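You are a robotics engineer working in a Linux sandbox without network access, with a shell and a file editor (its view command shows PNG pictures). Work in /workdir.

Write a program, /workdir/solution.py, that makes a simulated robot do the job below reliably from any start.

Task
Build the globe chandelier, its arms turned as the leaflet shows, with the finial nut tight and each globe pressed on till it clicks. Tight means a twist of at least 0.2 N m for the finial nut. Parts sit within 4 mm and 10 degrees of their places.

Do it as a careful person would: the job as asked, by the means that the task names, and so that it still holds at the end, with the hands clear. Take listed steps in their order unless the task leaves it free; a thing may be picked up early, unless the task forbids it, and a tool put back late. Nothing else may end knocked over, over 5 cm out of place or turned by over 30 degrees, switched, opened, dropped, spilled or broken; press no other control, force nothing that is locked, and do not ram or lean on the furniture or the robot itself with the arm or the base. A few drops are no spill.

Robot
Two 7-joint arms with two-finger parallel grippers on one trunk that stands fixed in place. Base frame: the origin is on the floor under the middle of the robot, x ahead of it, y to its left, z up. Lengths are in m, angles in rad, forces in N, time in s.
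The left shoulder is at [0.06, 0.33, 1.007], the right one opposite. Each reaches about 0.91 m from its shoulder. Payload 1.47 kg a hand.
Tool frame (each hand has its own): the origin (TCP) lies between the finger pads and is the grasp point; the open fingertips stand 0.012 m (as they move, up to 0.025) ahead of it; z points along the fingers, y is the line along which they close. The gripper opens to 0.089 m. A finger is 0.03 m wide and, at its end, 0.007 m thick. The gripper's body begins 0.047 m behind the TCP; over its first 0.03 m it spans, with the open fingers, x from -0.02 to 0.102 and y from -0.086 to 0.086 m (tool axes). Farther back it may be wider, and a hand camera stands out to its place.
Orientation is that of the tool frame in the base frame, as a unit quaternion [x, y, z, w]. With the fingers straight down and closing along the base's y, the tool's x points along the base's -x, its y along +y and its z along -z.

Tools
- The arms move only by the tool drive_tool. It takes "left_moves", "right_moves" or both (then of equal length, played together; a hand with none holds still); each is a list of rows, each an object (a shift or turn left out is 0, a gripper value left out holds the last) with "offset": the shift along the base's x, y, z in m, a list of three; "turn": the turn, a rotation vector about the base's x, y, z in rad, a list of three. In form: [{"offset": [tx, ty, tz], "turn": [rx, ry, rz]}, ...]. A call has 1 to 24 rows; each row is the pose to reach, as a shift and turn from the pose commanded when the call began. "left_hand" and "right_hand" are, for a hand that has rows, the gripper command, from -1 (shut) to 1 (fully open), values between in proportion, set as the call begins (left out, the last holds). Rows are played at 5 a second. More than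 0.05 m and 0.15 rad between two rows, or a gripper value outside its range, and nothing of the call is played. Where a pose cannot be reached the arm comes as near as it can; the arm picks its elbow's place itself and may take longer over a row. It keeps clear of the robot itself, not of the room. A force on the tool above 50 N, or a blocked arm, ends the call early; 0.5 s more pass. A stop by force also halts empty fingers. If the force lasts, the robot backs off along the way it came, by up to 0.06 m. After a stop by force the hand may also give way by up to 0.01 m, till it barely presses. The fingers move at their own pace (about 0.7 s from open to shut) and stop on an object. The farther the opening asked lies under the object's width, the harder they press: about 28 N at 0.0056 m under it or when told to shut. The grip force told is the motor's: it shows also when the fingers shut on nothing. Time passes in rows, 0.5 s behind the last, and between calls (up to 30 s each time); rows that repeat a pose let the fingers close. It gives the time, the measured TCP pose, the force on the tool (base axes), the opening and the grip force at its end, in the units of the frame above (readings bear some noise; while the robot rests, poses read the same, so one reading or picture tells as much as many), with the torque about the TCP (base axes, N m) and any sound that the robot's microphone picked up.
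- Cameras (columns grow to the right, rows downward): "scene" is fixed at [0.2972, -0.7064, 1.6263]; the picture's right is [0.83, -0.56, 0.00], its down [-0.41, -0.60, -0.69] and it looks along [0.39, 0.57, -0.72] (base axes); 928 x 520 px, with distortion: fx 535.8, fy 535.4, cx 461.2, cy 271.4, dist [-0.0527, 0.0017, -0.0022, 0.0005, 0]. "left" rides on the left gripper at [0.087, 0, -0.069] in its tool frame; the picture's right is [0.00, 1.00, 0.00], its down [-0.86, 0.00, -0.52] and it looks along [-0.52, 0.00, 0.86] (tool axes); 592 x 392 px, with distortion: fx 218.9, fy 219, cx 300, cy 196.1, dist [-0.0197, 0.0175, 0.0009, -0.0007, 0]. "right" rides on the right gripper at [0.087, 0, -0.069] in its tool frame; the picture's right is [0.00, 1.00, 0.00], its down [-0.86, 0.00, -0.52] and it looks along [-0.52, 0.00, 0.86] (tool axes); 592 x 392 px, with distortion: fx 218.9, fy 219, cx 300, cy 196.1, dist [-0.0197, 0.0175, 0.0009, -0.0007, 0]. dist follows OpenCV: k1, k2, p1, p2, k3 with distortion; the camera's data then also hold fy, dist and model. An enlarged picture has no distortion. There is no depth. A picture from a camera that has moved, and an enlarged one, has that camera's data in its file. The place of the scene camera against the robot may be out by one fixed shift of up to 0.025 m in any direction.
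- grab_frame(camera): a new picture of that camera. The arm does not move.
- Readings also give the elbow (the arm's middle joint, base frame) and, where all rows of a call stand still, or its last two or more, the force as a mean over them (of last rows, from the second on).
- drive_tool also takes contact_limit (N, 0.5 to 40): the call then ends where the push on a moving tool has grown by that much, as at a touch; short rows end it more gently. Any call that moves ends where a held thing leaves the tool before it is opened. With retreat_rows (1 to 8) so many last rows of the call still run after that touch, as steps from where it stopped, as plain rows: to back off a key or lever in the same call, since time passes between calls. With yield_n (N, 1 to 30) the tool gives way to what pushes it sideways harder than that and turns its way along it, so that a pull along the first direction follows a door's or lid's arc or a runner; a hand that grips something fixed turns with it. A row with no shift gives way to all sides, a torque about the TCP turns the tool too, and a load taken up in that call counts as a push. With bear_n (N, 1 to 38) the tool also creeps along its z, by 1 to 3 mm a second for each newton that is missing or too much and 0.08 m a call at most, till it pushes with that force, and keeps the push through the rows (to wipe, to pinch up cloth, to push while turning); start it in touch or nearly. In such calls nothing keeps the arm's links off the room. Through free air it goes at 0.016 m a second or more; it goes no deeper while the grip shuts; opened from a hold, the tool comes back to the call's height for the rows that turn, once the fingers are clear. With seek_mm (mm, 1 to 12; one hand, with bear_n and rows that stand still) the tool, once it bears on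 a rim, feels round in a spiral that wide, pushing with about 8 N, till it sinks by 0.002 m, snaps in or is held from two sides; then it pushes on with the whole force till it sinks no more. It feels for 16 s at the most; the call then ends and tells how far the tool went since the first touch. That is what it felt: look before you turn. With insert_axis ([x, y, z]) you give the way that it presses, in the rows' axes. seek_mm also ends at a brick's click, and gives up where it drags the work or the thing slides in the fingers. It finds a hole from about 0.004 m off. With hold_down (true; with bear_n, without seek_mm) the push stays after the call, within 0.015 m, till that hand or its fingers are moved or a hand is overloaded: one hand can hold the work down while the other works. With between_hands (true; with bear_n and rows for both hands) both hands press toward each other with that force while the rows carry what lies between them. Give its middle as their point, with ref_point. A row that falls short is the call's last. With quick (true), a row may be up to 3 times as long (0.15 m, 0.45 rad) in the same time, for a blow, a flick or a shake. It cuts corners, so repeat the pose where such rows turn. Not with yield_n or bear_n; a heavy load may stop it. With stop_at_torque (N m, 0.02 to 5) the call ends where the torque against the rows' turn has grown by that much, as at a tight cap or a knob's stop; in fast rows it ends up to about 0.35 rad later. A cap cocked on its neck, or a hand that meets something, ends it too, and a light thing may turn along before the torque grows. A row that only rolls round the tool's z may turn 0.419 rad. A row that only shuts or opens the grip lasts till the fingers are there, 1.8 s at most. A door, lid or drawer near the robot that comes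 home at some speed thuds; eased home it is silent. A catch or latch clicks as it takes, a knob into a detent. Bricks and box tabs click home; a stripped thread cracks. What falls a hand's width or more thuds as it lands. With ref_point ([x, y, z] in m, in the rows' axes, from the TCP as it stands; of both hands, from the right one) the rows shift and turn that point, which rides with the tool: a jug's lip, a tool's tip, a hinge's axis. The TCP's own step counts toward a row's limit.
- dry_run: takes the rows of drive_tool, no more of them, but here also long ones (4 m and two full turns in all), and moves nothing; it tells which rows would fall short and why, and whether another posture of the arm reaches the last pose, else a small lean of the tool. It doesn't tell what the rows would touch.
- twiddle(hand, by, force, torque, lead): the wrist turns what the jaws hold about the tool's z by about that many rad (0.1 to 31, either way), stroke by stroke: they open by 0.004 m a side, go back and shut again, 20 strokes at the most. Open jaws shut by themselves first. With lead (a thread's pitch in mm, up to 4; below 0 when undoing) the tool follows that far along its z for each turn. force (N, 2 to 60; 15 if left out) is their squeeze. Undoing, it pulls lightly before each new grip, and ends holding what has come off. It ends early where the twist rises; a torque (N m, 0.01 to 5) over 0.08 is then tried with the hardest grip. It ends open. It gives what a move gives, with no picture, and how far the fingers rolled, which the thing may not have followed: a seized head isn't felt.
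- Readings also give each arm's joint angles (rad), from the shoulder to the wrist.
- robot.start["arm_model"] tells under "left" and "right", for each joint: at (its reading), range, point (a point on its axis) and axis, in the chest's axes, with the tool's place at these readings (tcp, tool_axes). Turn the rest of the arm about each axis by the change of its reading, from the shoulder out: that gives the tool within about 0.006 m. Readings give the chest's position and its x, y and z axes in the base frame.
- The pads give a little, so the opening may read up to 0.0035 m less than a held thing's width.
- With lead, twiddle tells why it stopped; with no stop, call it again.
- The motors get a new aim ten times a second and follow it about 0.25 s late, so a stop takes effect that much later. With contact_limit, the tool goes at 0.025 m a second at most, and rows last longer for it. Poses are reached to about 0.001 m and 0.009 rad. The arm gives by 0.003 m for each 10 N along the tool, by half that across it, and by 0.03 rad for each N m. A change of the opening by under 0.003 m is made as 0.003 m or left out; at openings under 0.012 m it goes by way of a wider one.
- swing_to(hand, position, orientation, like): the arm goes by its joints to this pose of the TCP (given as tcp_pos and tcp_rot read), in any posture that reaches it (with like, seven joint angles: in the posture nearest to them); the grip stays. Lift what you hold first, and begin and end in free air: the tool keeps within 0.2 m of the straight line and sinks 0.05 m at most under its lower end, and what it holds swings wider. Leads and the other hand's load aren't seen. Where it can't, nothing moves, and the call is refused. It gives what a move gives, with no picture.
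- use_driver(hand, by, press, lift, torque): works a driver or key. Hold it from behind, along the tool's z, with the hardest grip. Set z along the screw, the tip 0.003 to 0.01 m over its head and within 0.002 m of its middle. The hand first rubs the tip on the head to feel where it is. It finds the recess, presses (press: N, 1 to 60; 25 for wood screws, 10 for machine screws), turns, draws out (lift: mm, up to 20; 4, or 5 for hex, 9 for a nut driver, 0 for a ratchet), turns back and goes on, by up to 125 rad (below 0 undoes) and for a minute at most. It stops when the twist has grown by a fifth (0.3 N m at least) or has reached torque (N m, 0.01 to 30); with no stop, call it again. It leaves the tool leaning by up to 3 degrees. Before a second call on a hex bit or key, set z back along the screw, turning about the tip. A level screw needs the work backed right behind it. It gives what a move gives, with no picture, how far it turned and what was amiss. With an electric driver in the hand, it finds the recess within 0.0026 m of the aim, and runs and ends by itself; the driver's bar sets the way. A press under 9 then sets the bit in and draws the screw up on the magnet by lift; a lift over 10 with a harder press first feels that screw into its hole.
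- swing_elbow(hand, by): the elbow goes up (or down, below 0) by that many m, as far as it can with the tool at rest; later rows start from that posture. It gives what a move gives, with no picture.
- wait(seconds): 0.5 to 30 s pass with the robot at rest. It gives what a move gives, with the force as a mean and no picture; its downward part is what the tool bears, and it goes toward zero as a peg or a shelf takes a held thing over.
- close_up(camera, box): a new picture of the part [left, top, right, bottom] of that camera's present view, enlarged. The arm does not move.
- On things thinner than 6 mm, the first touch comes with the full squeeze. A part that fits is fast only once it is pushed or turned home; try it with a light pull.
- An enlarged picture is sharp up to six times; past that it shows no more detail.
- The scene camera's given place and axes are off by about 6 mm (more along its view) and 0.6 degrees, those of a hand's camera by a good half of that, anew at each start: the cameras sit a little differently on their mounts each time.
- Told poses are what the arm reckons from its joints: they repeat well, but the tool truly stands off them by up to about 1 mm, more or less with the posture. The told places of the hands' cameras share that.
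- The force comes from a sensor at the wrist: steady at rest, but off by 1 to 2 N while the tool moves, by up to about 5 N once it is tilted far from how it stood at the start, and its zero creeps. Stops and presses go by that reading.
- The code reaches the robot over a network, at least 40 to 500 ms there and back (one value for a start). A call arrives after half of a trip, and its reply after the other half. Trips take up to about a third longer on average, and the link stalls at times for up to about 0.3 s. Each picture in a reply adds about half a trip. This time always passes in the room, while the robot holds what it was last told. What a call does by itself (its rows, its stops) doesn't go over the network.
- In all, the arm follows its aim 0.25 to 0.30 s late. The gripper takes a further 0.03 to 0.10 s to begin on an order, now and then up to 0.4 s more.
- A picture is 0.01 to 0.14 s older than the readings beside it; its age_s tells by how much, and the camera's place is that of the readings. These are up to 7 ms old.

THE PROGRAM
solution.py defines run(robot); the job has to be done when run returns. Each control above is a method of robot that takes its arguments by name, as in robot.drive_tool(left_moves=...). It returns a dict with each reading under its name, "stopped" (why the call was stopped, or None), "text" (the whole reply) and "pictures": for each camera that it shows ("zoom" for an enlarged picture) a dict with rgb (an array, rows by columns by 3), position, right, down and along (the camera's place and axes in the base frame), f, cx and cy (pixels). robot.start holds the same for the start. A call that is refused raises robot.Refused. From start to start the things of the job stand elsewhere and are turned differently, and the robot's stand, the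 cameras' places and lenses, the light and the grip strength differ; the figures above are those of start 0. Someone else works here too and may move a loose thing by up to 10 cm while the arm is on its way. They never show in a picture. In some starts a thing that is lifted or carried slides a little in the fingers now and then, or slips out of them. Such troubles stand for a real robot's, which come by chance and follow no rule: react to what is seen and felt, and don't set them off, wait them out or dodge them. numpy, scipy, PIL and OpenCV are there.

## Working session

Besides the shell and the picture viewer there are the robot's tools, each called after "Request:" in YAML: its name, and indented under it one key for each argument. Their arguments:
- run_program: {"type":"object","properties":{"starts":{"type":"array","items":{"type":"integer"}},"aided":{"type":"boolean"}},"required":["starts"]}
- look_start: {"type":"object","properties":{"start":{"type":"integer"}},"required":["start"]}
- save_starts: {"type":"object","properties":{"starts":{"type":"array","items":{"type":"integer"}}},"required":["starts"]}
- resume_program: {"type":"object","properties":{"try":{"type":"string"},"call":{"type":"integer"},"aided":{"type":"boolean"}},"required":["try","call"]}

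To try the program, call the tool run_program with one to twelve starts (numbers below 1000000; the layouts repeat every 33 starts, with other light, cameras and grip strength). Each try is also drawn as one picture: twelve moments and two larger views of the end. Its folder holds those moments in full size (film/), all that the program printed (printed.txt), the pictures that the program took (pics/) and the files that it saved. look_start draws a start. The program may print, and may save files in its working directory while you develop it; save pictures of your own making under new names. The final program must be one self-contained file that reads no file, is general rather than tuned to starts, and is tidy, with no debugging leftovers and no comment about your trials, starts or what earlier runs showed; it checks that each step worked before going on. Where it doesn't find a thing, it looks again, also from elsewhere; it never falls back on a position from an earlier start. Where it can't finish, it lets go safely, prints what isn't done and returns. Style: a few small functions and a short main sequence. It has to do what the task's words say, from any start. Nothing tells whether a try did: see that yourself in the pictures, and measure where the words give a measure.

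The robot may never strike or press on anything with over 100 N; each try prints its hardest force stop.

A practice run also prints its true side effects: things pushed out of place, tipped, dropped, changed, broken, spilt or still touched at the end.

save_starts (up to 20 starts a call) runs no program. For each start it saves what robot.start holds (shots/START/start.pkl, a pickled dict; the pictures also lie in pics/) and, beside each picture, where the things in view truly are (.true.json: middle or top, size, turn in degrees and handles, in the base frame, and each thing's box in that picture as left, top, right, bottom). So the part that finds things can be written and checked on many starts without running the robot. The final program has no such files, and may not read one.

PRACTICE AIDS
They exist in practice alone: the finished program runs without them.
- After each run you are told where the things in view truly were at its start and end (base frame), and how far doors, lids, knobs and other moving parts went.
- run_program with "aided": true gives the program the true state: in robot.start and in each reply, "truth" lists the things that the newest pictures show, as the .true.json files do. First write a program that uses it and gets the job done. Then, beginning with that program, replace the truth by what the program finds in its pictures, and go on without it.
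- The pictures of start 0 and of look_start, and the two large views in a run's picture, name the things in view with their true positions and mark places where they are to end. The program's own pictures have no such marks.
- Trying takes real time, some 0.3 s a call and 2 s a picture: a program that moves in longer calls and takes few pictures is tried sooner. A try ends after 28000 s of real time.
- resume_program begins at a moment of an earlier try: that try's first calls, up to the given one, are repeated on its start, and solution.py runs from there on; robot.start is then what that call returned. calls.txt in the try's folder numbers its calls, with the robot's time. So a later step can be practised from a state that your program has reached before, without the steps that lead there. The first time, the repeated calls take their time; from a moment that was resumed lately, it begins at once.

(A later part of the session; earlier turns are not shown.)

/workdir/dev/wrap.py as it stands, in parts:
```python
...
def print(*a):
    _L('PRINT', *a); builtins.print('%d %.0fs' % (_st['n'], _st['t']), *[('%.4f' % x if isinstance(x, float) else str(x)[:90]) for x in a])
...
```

View /workdir/runs/002_start0/pics/001_zoom.png

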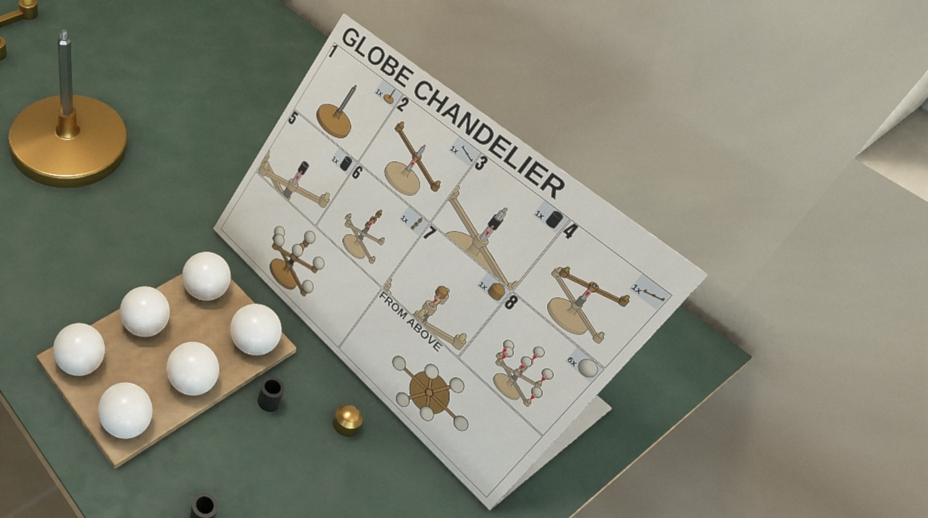

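View /tmp/leaf.png

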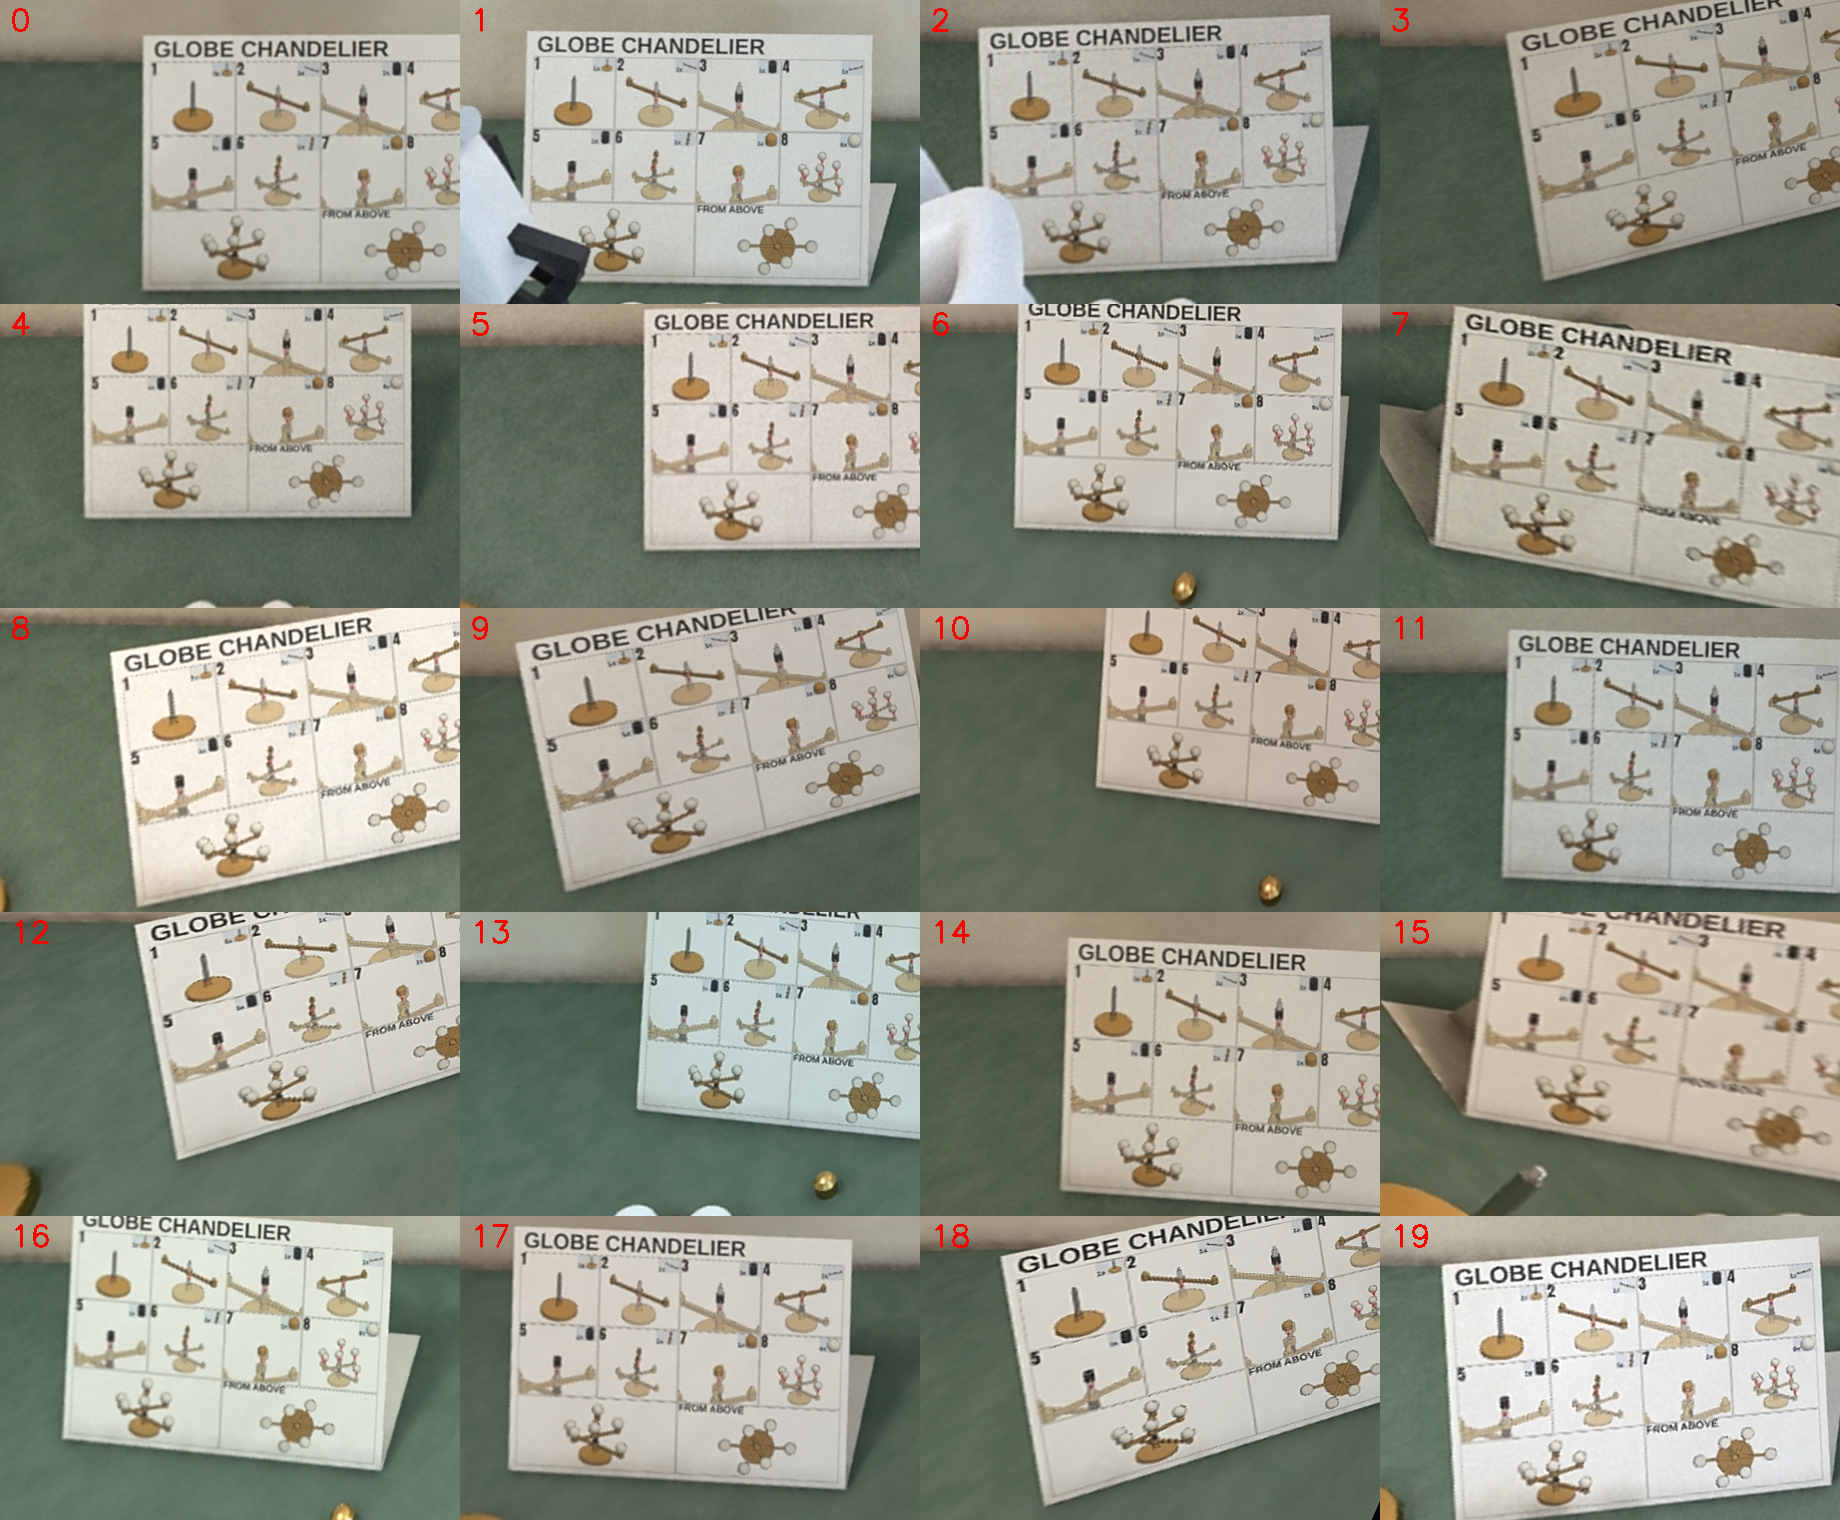

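```bash
cd /workdir; cat > dev/leaf.py <<'EOF'
"""Rectify the leaflet in each try's pictures onto a sharp reference and tile them."""
import glob, sys, cv2, numpy as np
W, H = 460, 340
src = cv2.imread('runs/002_start0/pics/001_zoom.png')
M = cv2.getPerspectiveTransform(np.float32([[345, 14], [707, 274], [490, 510], [214, 230]]), np.float32([[0, 0], [W, 0], [W, H], [0, H]]))
ref = cv2.warpPerspective(src, M, (W, H), flags=cv2.INTER_CUBIC)
sift = cv2.SIFT_create(6000, contrastThreshold=0.015)
def feats(img, k):
    g = cv2.cvtColor(cv2.resize(img, None, fx=k, fy=k, interpolation=cv2.INTER_CUBIC), cv2.COLOR_BGR2GRAY)
    kp, d = sift.detectAndCompute(g, None)
    return (np.array([p.pt for p in kp]) + 0.5) / k - 0.5, d
pr, dr = feats(cv2.GaussianBlur(ref, (0, 0), 0.8), 1)
ps, ds = feats(src, 1); ps = cv2.perspectiveTransform(ps[None].astype(np.float32), M)[0]
keep = (ps > 0).all(1) & (ps < (W, H)).all(1)
pr, dr = np.vstack([pr, ps[keep]]), np.vstack([dr, ds[keep]])
tiles = [('ref', ref)]
for d in sorted(glob.glob('runs/%s_start*' % sys.argv[1])):
    best = (0, None)
    for f in [d + '/pics/000_scene.png'] + sorted(glob.glob(d + '/pics/*_right.png'))[:4]:
        img = cv2.imread(f); p, de = feats(img, 2)
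        ms = [m for m, n in cv2.BFMatcher().knnMatch(dr, de, k=2) if m.distance < 0.8 * n.distance]
        if len(ms) < 8: continue
        Hm, inl = cv2.findHomography(p[[m.trainIdx for m in ms]], pr[[m.queryIdx for m in ms]], cv2.RANSAC, 4)
        if Hm is not None and inl.sum() > best[0]: best = (inl.sum(), cv2.warpPerspective(img, Hm, (W, H), flags=cv2.INTER_CUBIC))
    tiles.append((d.split('start')[1], best[1] if best[0] else np.zeros_like(ref)))
tiles = [cv2.putText(t.copy(), n, (8, H - 12), 0, 0.9, (0, 0, 255), 2) for n, t in tiles]
while len(tiles) % 4: tiles.append(np.zeros_like(ref))
cv2.imwrite('/tmp/leaf2.png', np.vstack([np.hstack(tiles[k:k + 4]) for k in range(0, len(tiles), 4)]))
EOF
python dev/leaf.py 026
```

```text
(no output)
```

View /tmp/leaf2.png

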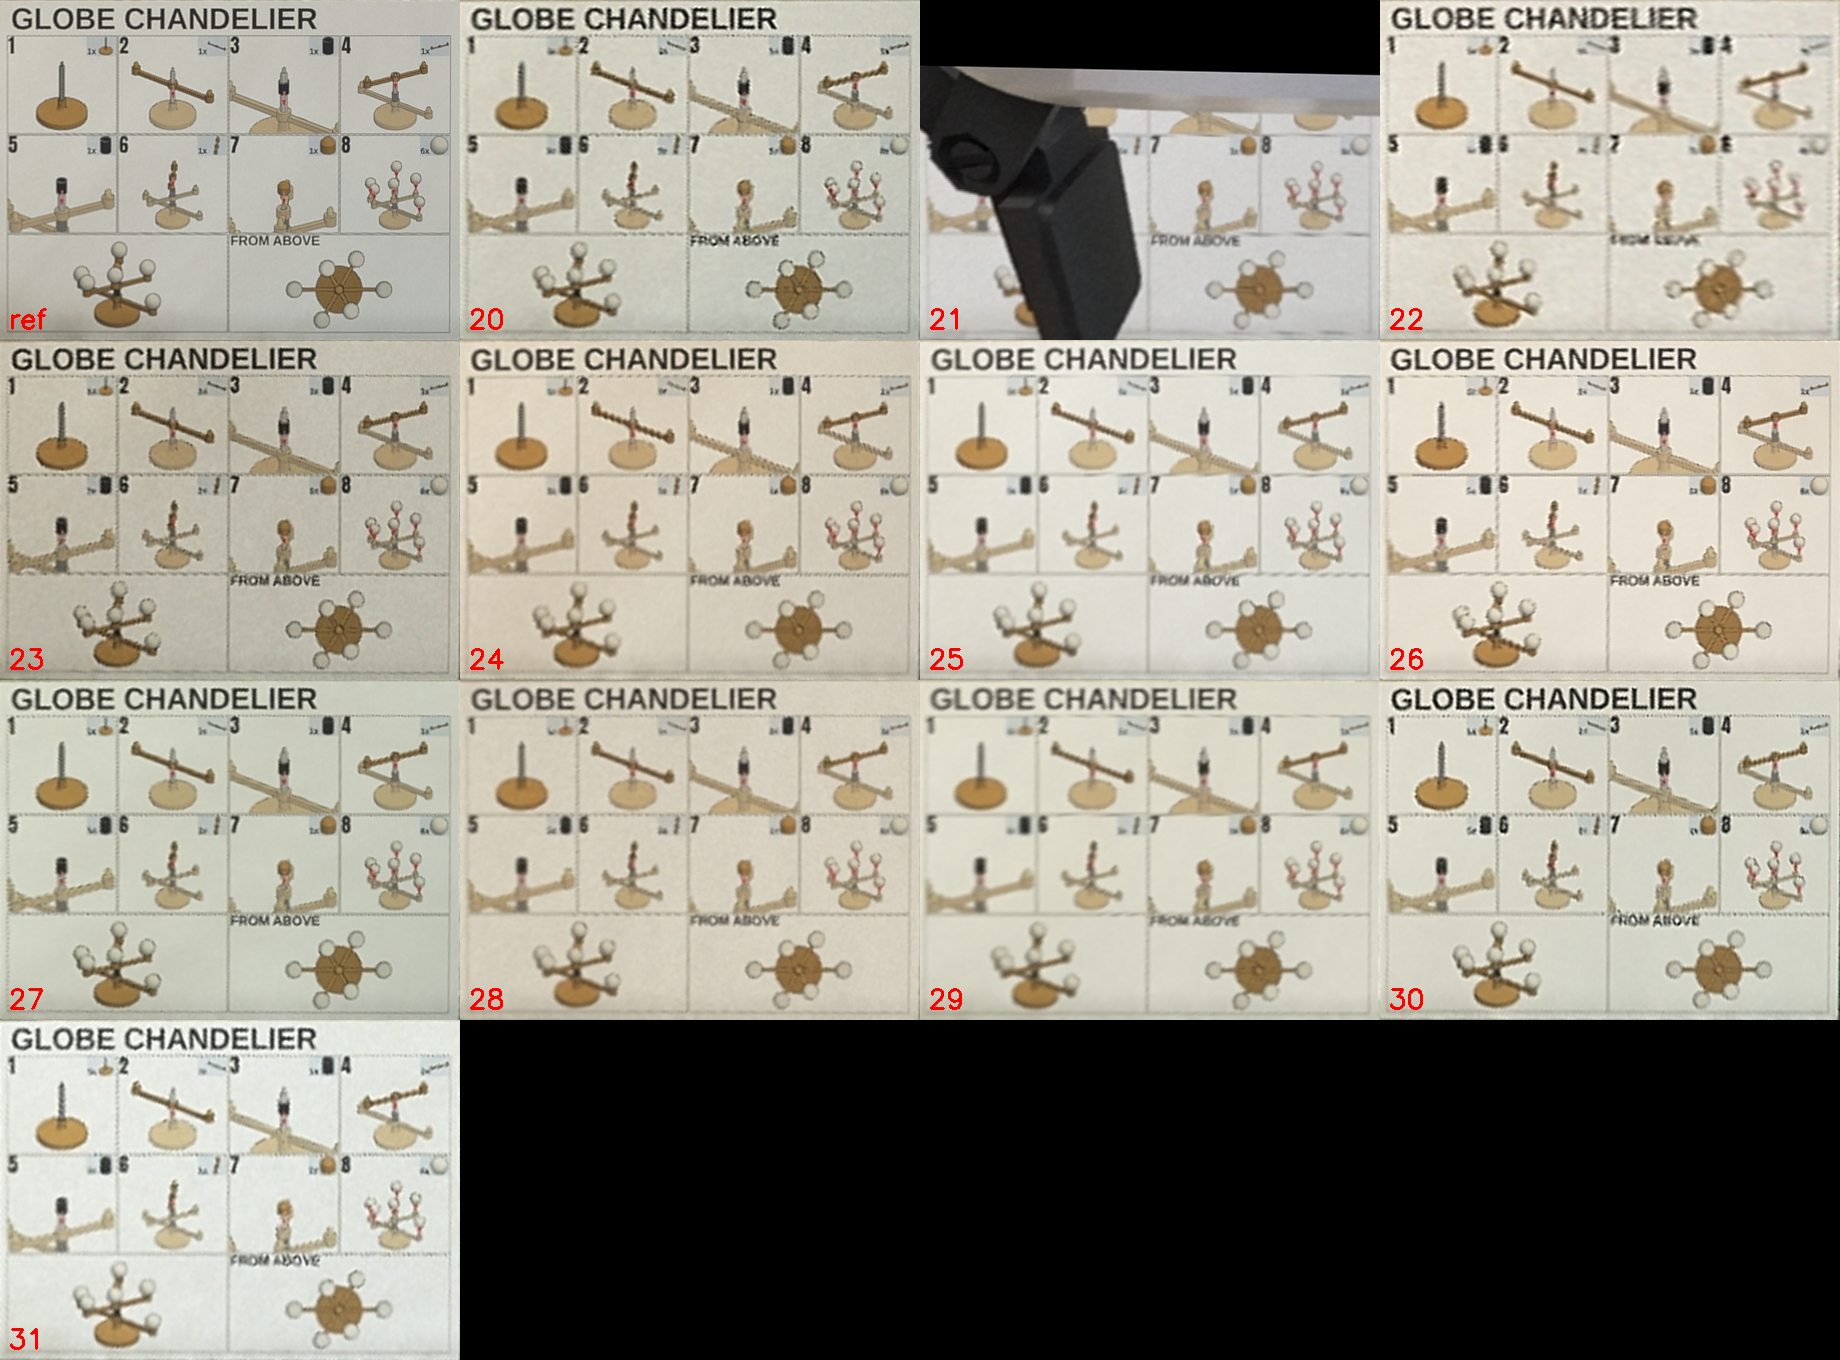

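```bash
cd /workdir; cat > dev/endpics.py <<'EOF'
import glob, sys, cv2, numpy as np
rows = []
for d in sorted(glob.glob('runs/%s_start*' % sys.argv[1])):
    calls = [l.split()[-1] for l in open(d + '/calls.txt') if l.split() and l.split()[0].isdigit()]
    pics = [f for f in sorted(glob.glob(d + '/pics/*.png')) if '/000_' not in f]
    shots = [k for k, c in enumerate(calls) if c in ('close_up', 'grab_frame')]
    assert len(shots) == len(pics), (d, len(shots), len(pics))
    last = max(k for k, c in enumerate(calls) if c == 'twiddle')
    nut = next(p for k, p in zip(shots, pics) if k > last)
    tiles = [cv2.resize(cv2.imread(f), (300, 200), interpolation=cv2.INTER_AREA) for f in (nut, pics[-2], pics[-1])]
    rows.append(cv2.putText(np.hstack(tiles), d.split('start')[1], (6, 26), 0, 0.9, (0, 0, 255), 2))
    print(d, 'twiddles', calls.count('twiddle'))
if len(rows) % 2: rows.append(np.zeros_like(rows[0]))
cv2.imwrite('/tmp/end.png', np.vstack([np.hstack(rows[k:k + 2]) for k in range(0, len(rows), 2)]))
EOF
python dev/endpics.py 026
```

```text
runs/026_start20 twiddles 3
runs/026_start21 twiddles 4
runs/026_start22 twiddles 2
runs/026_start23 twiddles 2
runs/026_start24 twiddles 3
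runs/026_start25 twiddles 3
runs/026_start26 twiddles 3
runs/026_start27 twiddles 4
runs/026_start28 twiddles 3
runs/026_start29 twiddles 2
runs/026_start30 twiddles 3
runs/026_start31 twiddles 3
```

View /tmp/end.png

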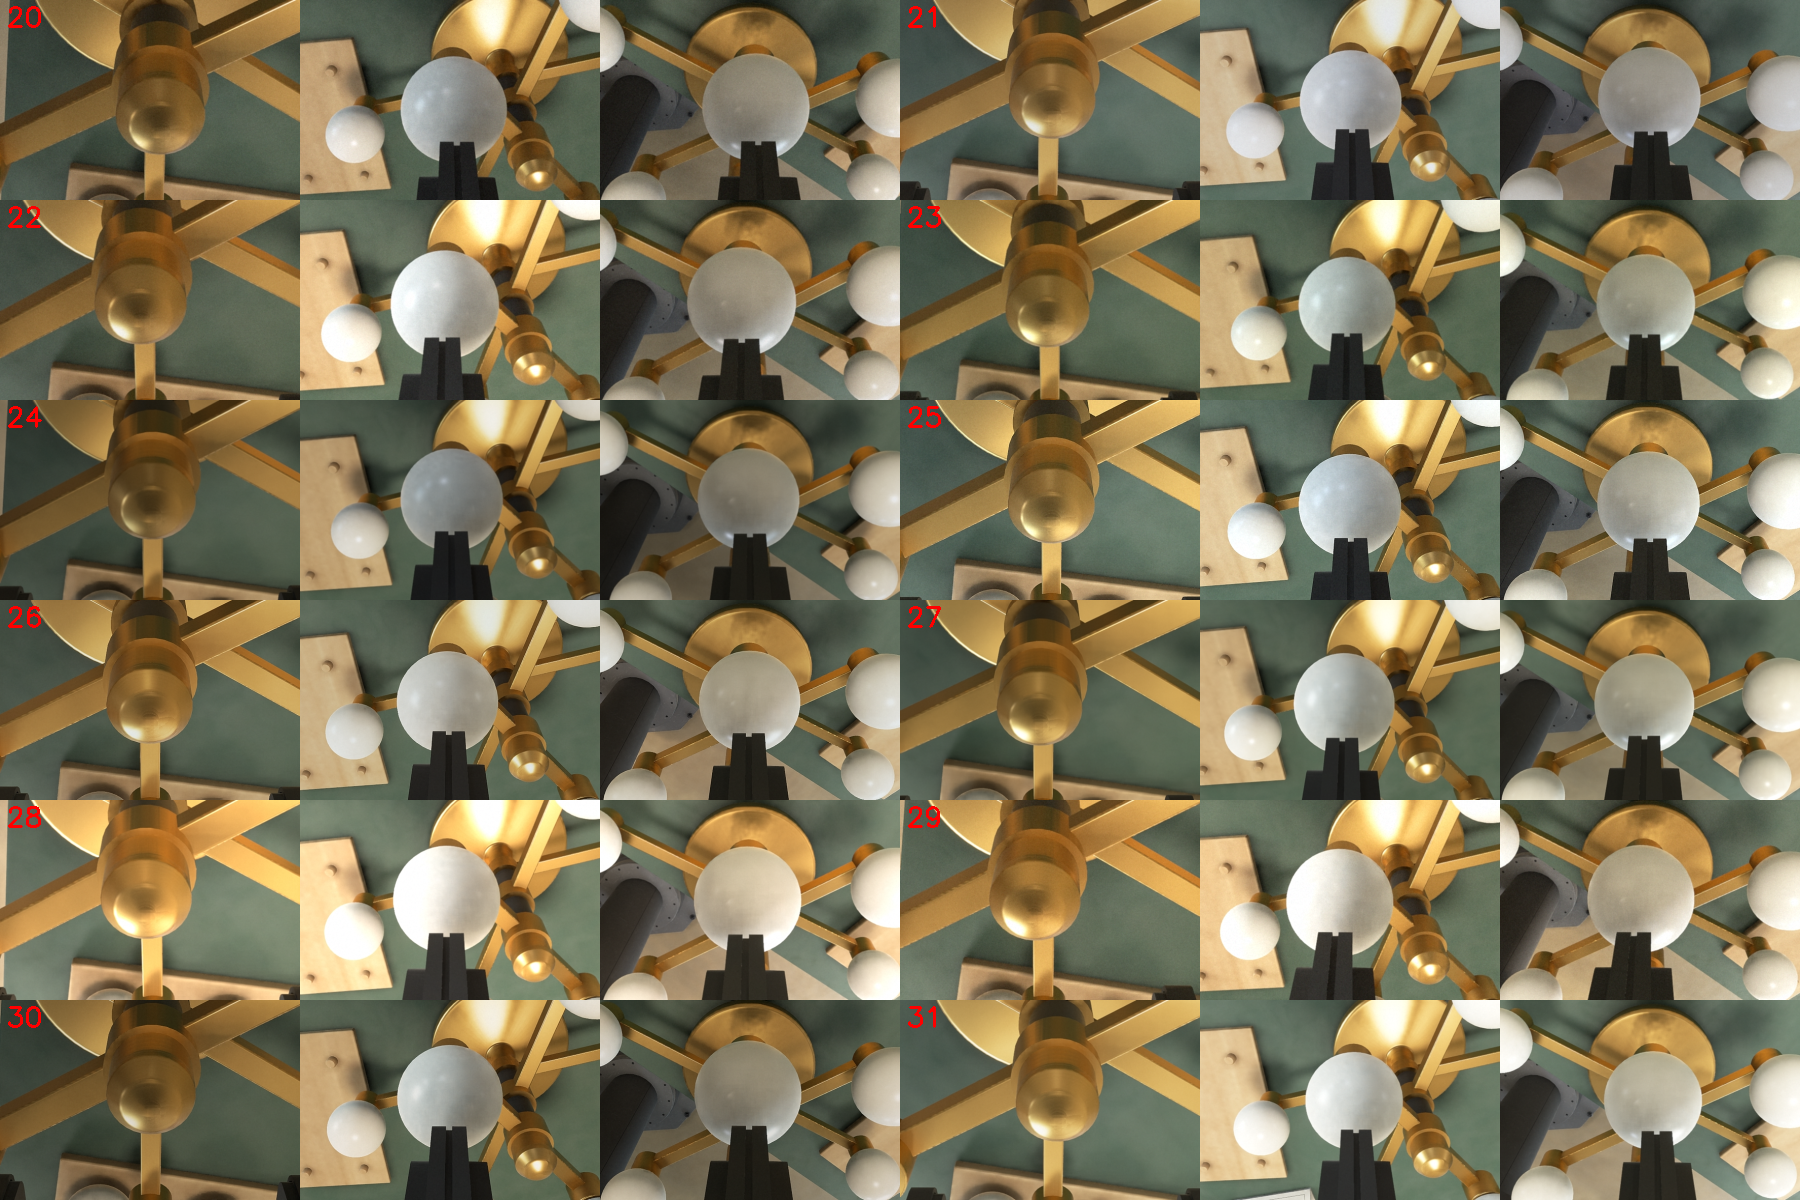

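```bash
cd /workdir; for s in 21 27 22 23 29; do echo == $s; grep -B1 twiddle runs/026_start$s/calls.txt | tr '\n' ';'; echo; done; cat runs/026_start26/printed.txt; python - <<'EOF'
import glob
d='/workdir/runs/026_start26'
L=[l.split() for l in open(d+'/calls.txt') if l.split() and l.split()[0].isdigit()]
print(' '.join('%s:%s:%s'%(l[0],l[1],l[-1][:2]) for l in L[55:200]))
print([f.split('/')[-1] for f in sorted(glob.glob(d+'/pics/*_left.png'))])
EOF
```

```text
== 21
244 370.2 s drive_tool;245 432.1 s twiddle;246 432.9 s drive_tool;247 492.7 s twiddle;248 493.6 s drive_tool;249 560.0 s twiddle;250 560.9 s drive_tool;251 572.5 s twiddle;
== 27
275 493.1 s drive_tool;276 553.2 s twiddle;277 554.3 s drive_tool;278 613.8 s twiddle;279 614.9 s drive_tool;280 679.9 s twiddle;281 681.0 s drive_tool;282 693.0 s twiddle;
== 22
271 382.4 s drive_tool;272 443.8 s twiddle;273 444.5 s drive_tool;274 528.4 s twiddle;
== 23
282 439.0 s drive_tool;283 499.7 s twiddle;284 500.6 s drive_tool;285 587.5 s twiddle;
== 29
242 326.2 s drive_tool;243 389.4 s twiddle;244 390.2 s drive_tool;245 477.6 s twiddle;
Trying again: a move stopped in row 4 (left hand): the held thing left the tool; the commanded pose is now the measured one.
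Trying again: the medium arm is not in the fingers.
The finial nut is tight at 0.33 N m.
The chandelier is built, and every globe has clicked.
56:105.5:cl 57:106.2:cl 58:110.0:dr 59:110.4:cl 60:111.0:cl 61:117.3:dr 62:120.2:dr 63:121.9:sw 64:123.0:dr 65:125.0:dr 66:125.5:gr 67:127.4:cl 68:128.1:cl 69:130.7:dr 70:132.3:dr 71:134.4:dr 72:134.8:cl 73:135.4:cl 74:137.3:dr 75:138.7:dr 76:141.7:dr 77:143.0:dr 78:144.1:dr 79:146.1:dr 80:147.7:dr 81:149.3:dr 82:150.6:dr 83:153.5:dr 84:155.1:dr 85:157.8:dr 86:158.2:gr 87:160.0:cl 88:160.6:cl 89:164.0:dr 90:165.6:dr 91:167.7:dr 92:168.2:cl 93:168.8:cl 94:170.7:dr 95:172.2:dr 96:175.2:dr 97:176.5:dr 98:177.7:dr 99:179.6:dr 100:181.8:dr 101:187.1:dr 102:190.7:dr 103:192.0:dr 104:192.4:cl 105:193.1:cl 106:193.9:cl 107:194.6:cl 108:197.6:dr 109:202.9:dr 110:206.4:dr 111:207.5:dr 112:209.7:dr 113:212.2:dr 114:213.5:dr 115:214.0:cl 116:214.6:cl 117:220.6:dr 118:223.1:dr 119:224.9:sw 120:226.0:dr 121:227.9:dr 122:228.3:gr 123:229.0:cl 124:231.0:dr 125:236.3:dr 126:239.8:dr 127:241.7:dr 128:242.1:cl 129:243.8:dr 130:245.2:dr 131:248.2:dr 132:249.6:dr 133:250.8:dr 134:252.7:dr 135:254.7:dr 136:260.0:dr 137:262.1:dr 138:263.4:dr 139:263.8:cl 140:264.5:cl 141:265.3:cl 142:266.9:dr 143:272.2:dr 144:273.6:dr 145:275.3:dr 146:275.7:cl 147:279.0:dr 148:280.5:dr 149:282.4:dr 150:282.9:gr 151:284.8:cl 152:285.5:cl 153:288.2:dr 154:290.1:dr 155:292.2:dr 156:292.6:cl 157:293.2:cl 158:295.1:dr 159:296.5:dr 160:299.4:dr 161:301.0:dr 162:302.3:dr 163:303.9:dr 164:305.4:dr 165:306.7:dr 166:308.7:dr 167:311.0:dr 168:313.2:sw 169:314.7:dr 170:316.6:dr 171:317.1:gr 172:318.9:cl 173:319.5:cl 174:322.0:dr 175:324.5:dr 176:327.3:dr 177:327.7:cl 178:328.4:cl 179:330.2:dr 180:332.3:dr 181:335.3:dr 182:336.6:dr 183:338.0:dr 184:340.0:dr 185:342.1:dr 186:345.7:dr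 187:347.0:dr 188:347.5:cl 189:348.1:cl 190:348.9:cl 191:349.7:cl 192:352.3:dr 193:358.2:dr 194:359.7:dr 195:361.2:dr 196:362.9:dr 197:363.4:cl 198:364.1:cl 199:368.0:dr 200:370.0:sw
['000_left.png', '011_left.png', '085_left.png', '109_left.png', '183_left.png', '206_left.png', '272_left.png']
```

```bash
cd /workdir
cp solution.py dev/solution_026.py; python -c "print([n%33 for n in (32,218,1011,5006,77777,123456,250001,400400,555562,654321,808080,987654)])"
```

```text
[32, 20, 21, 23, 29, 3, 26, 11, 7, 30, 9, 30]
```

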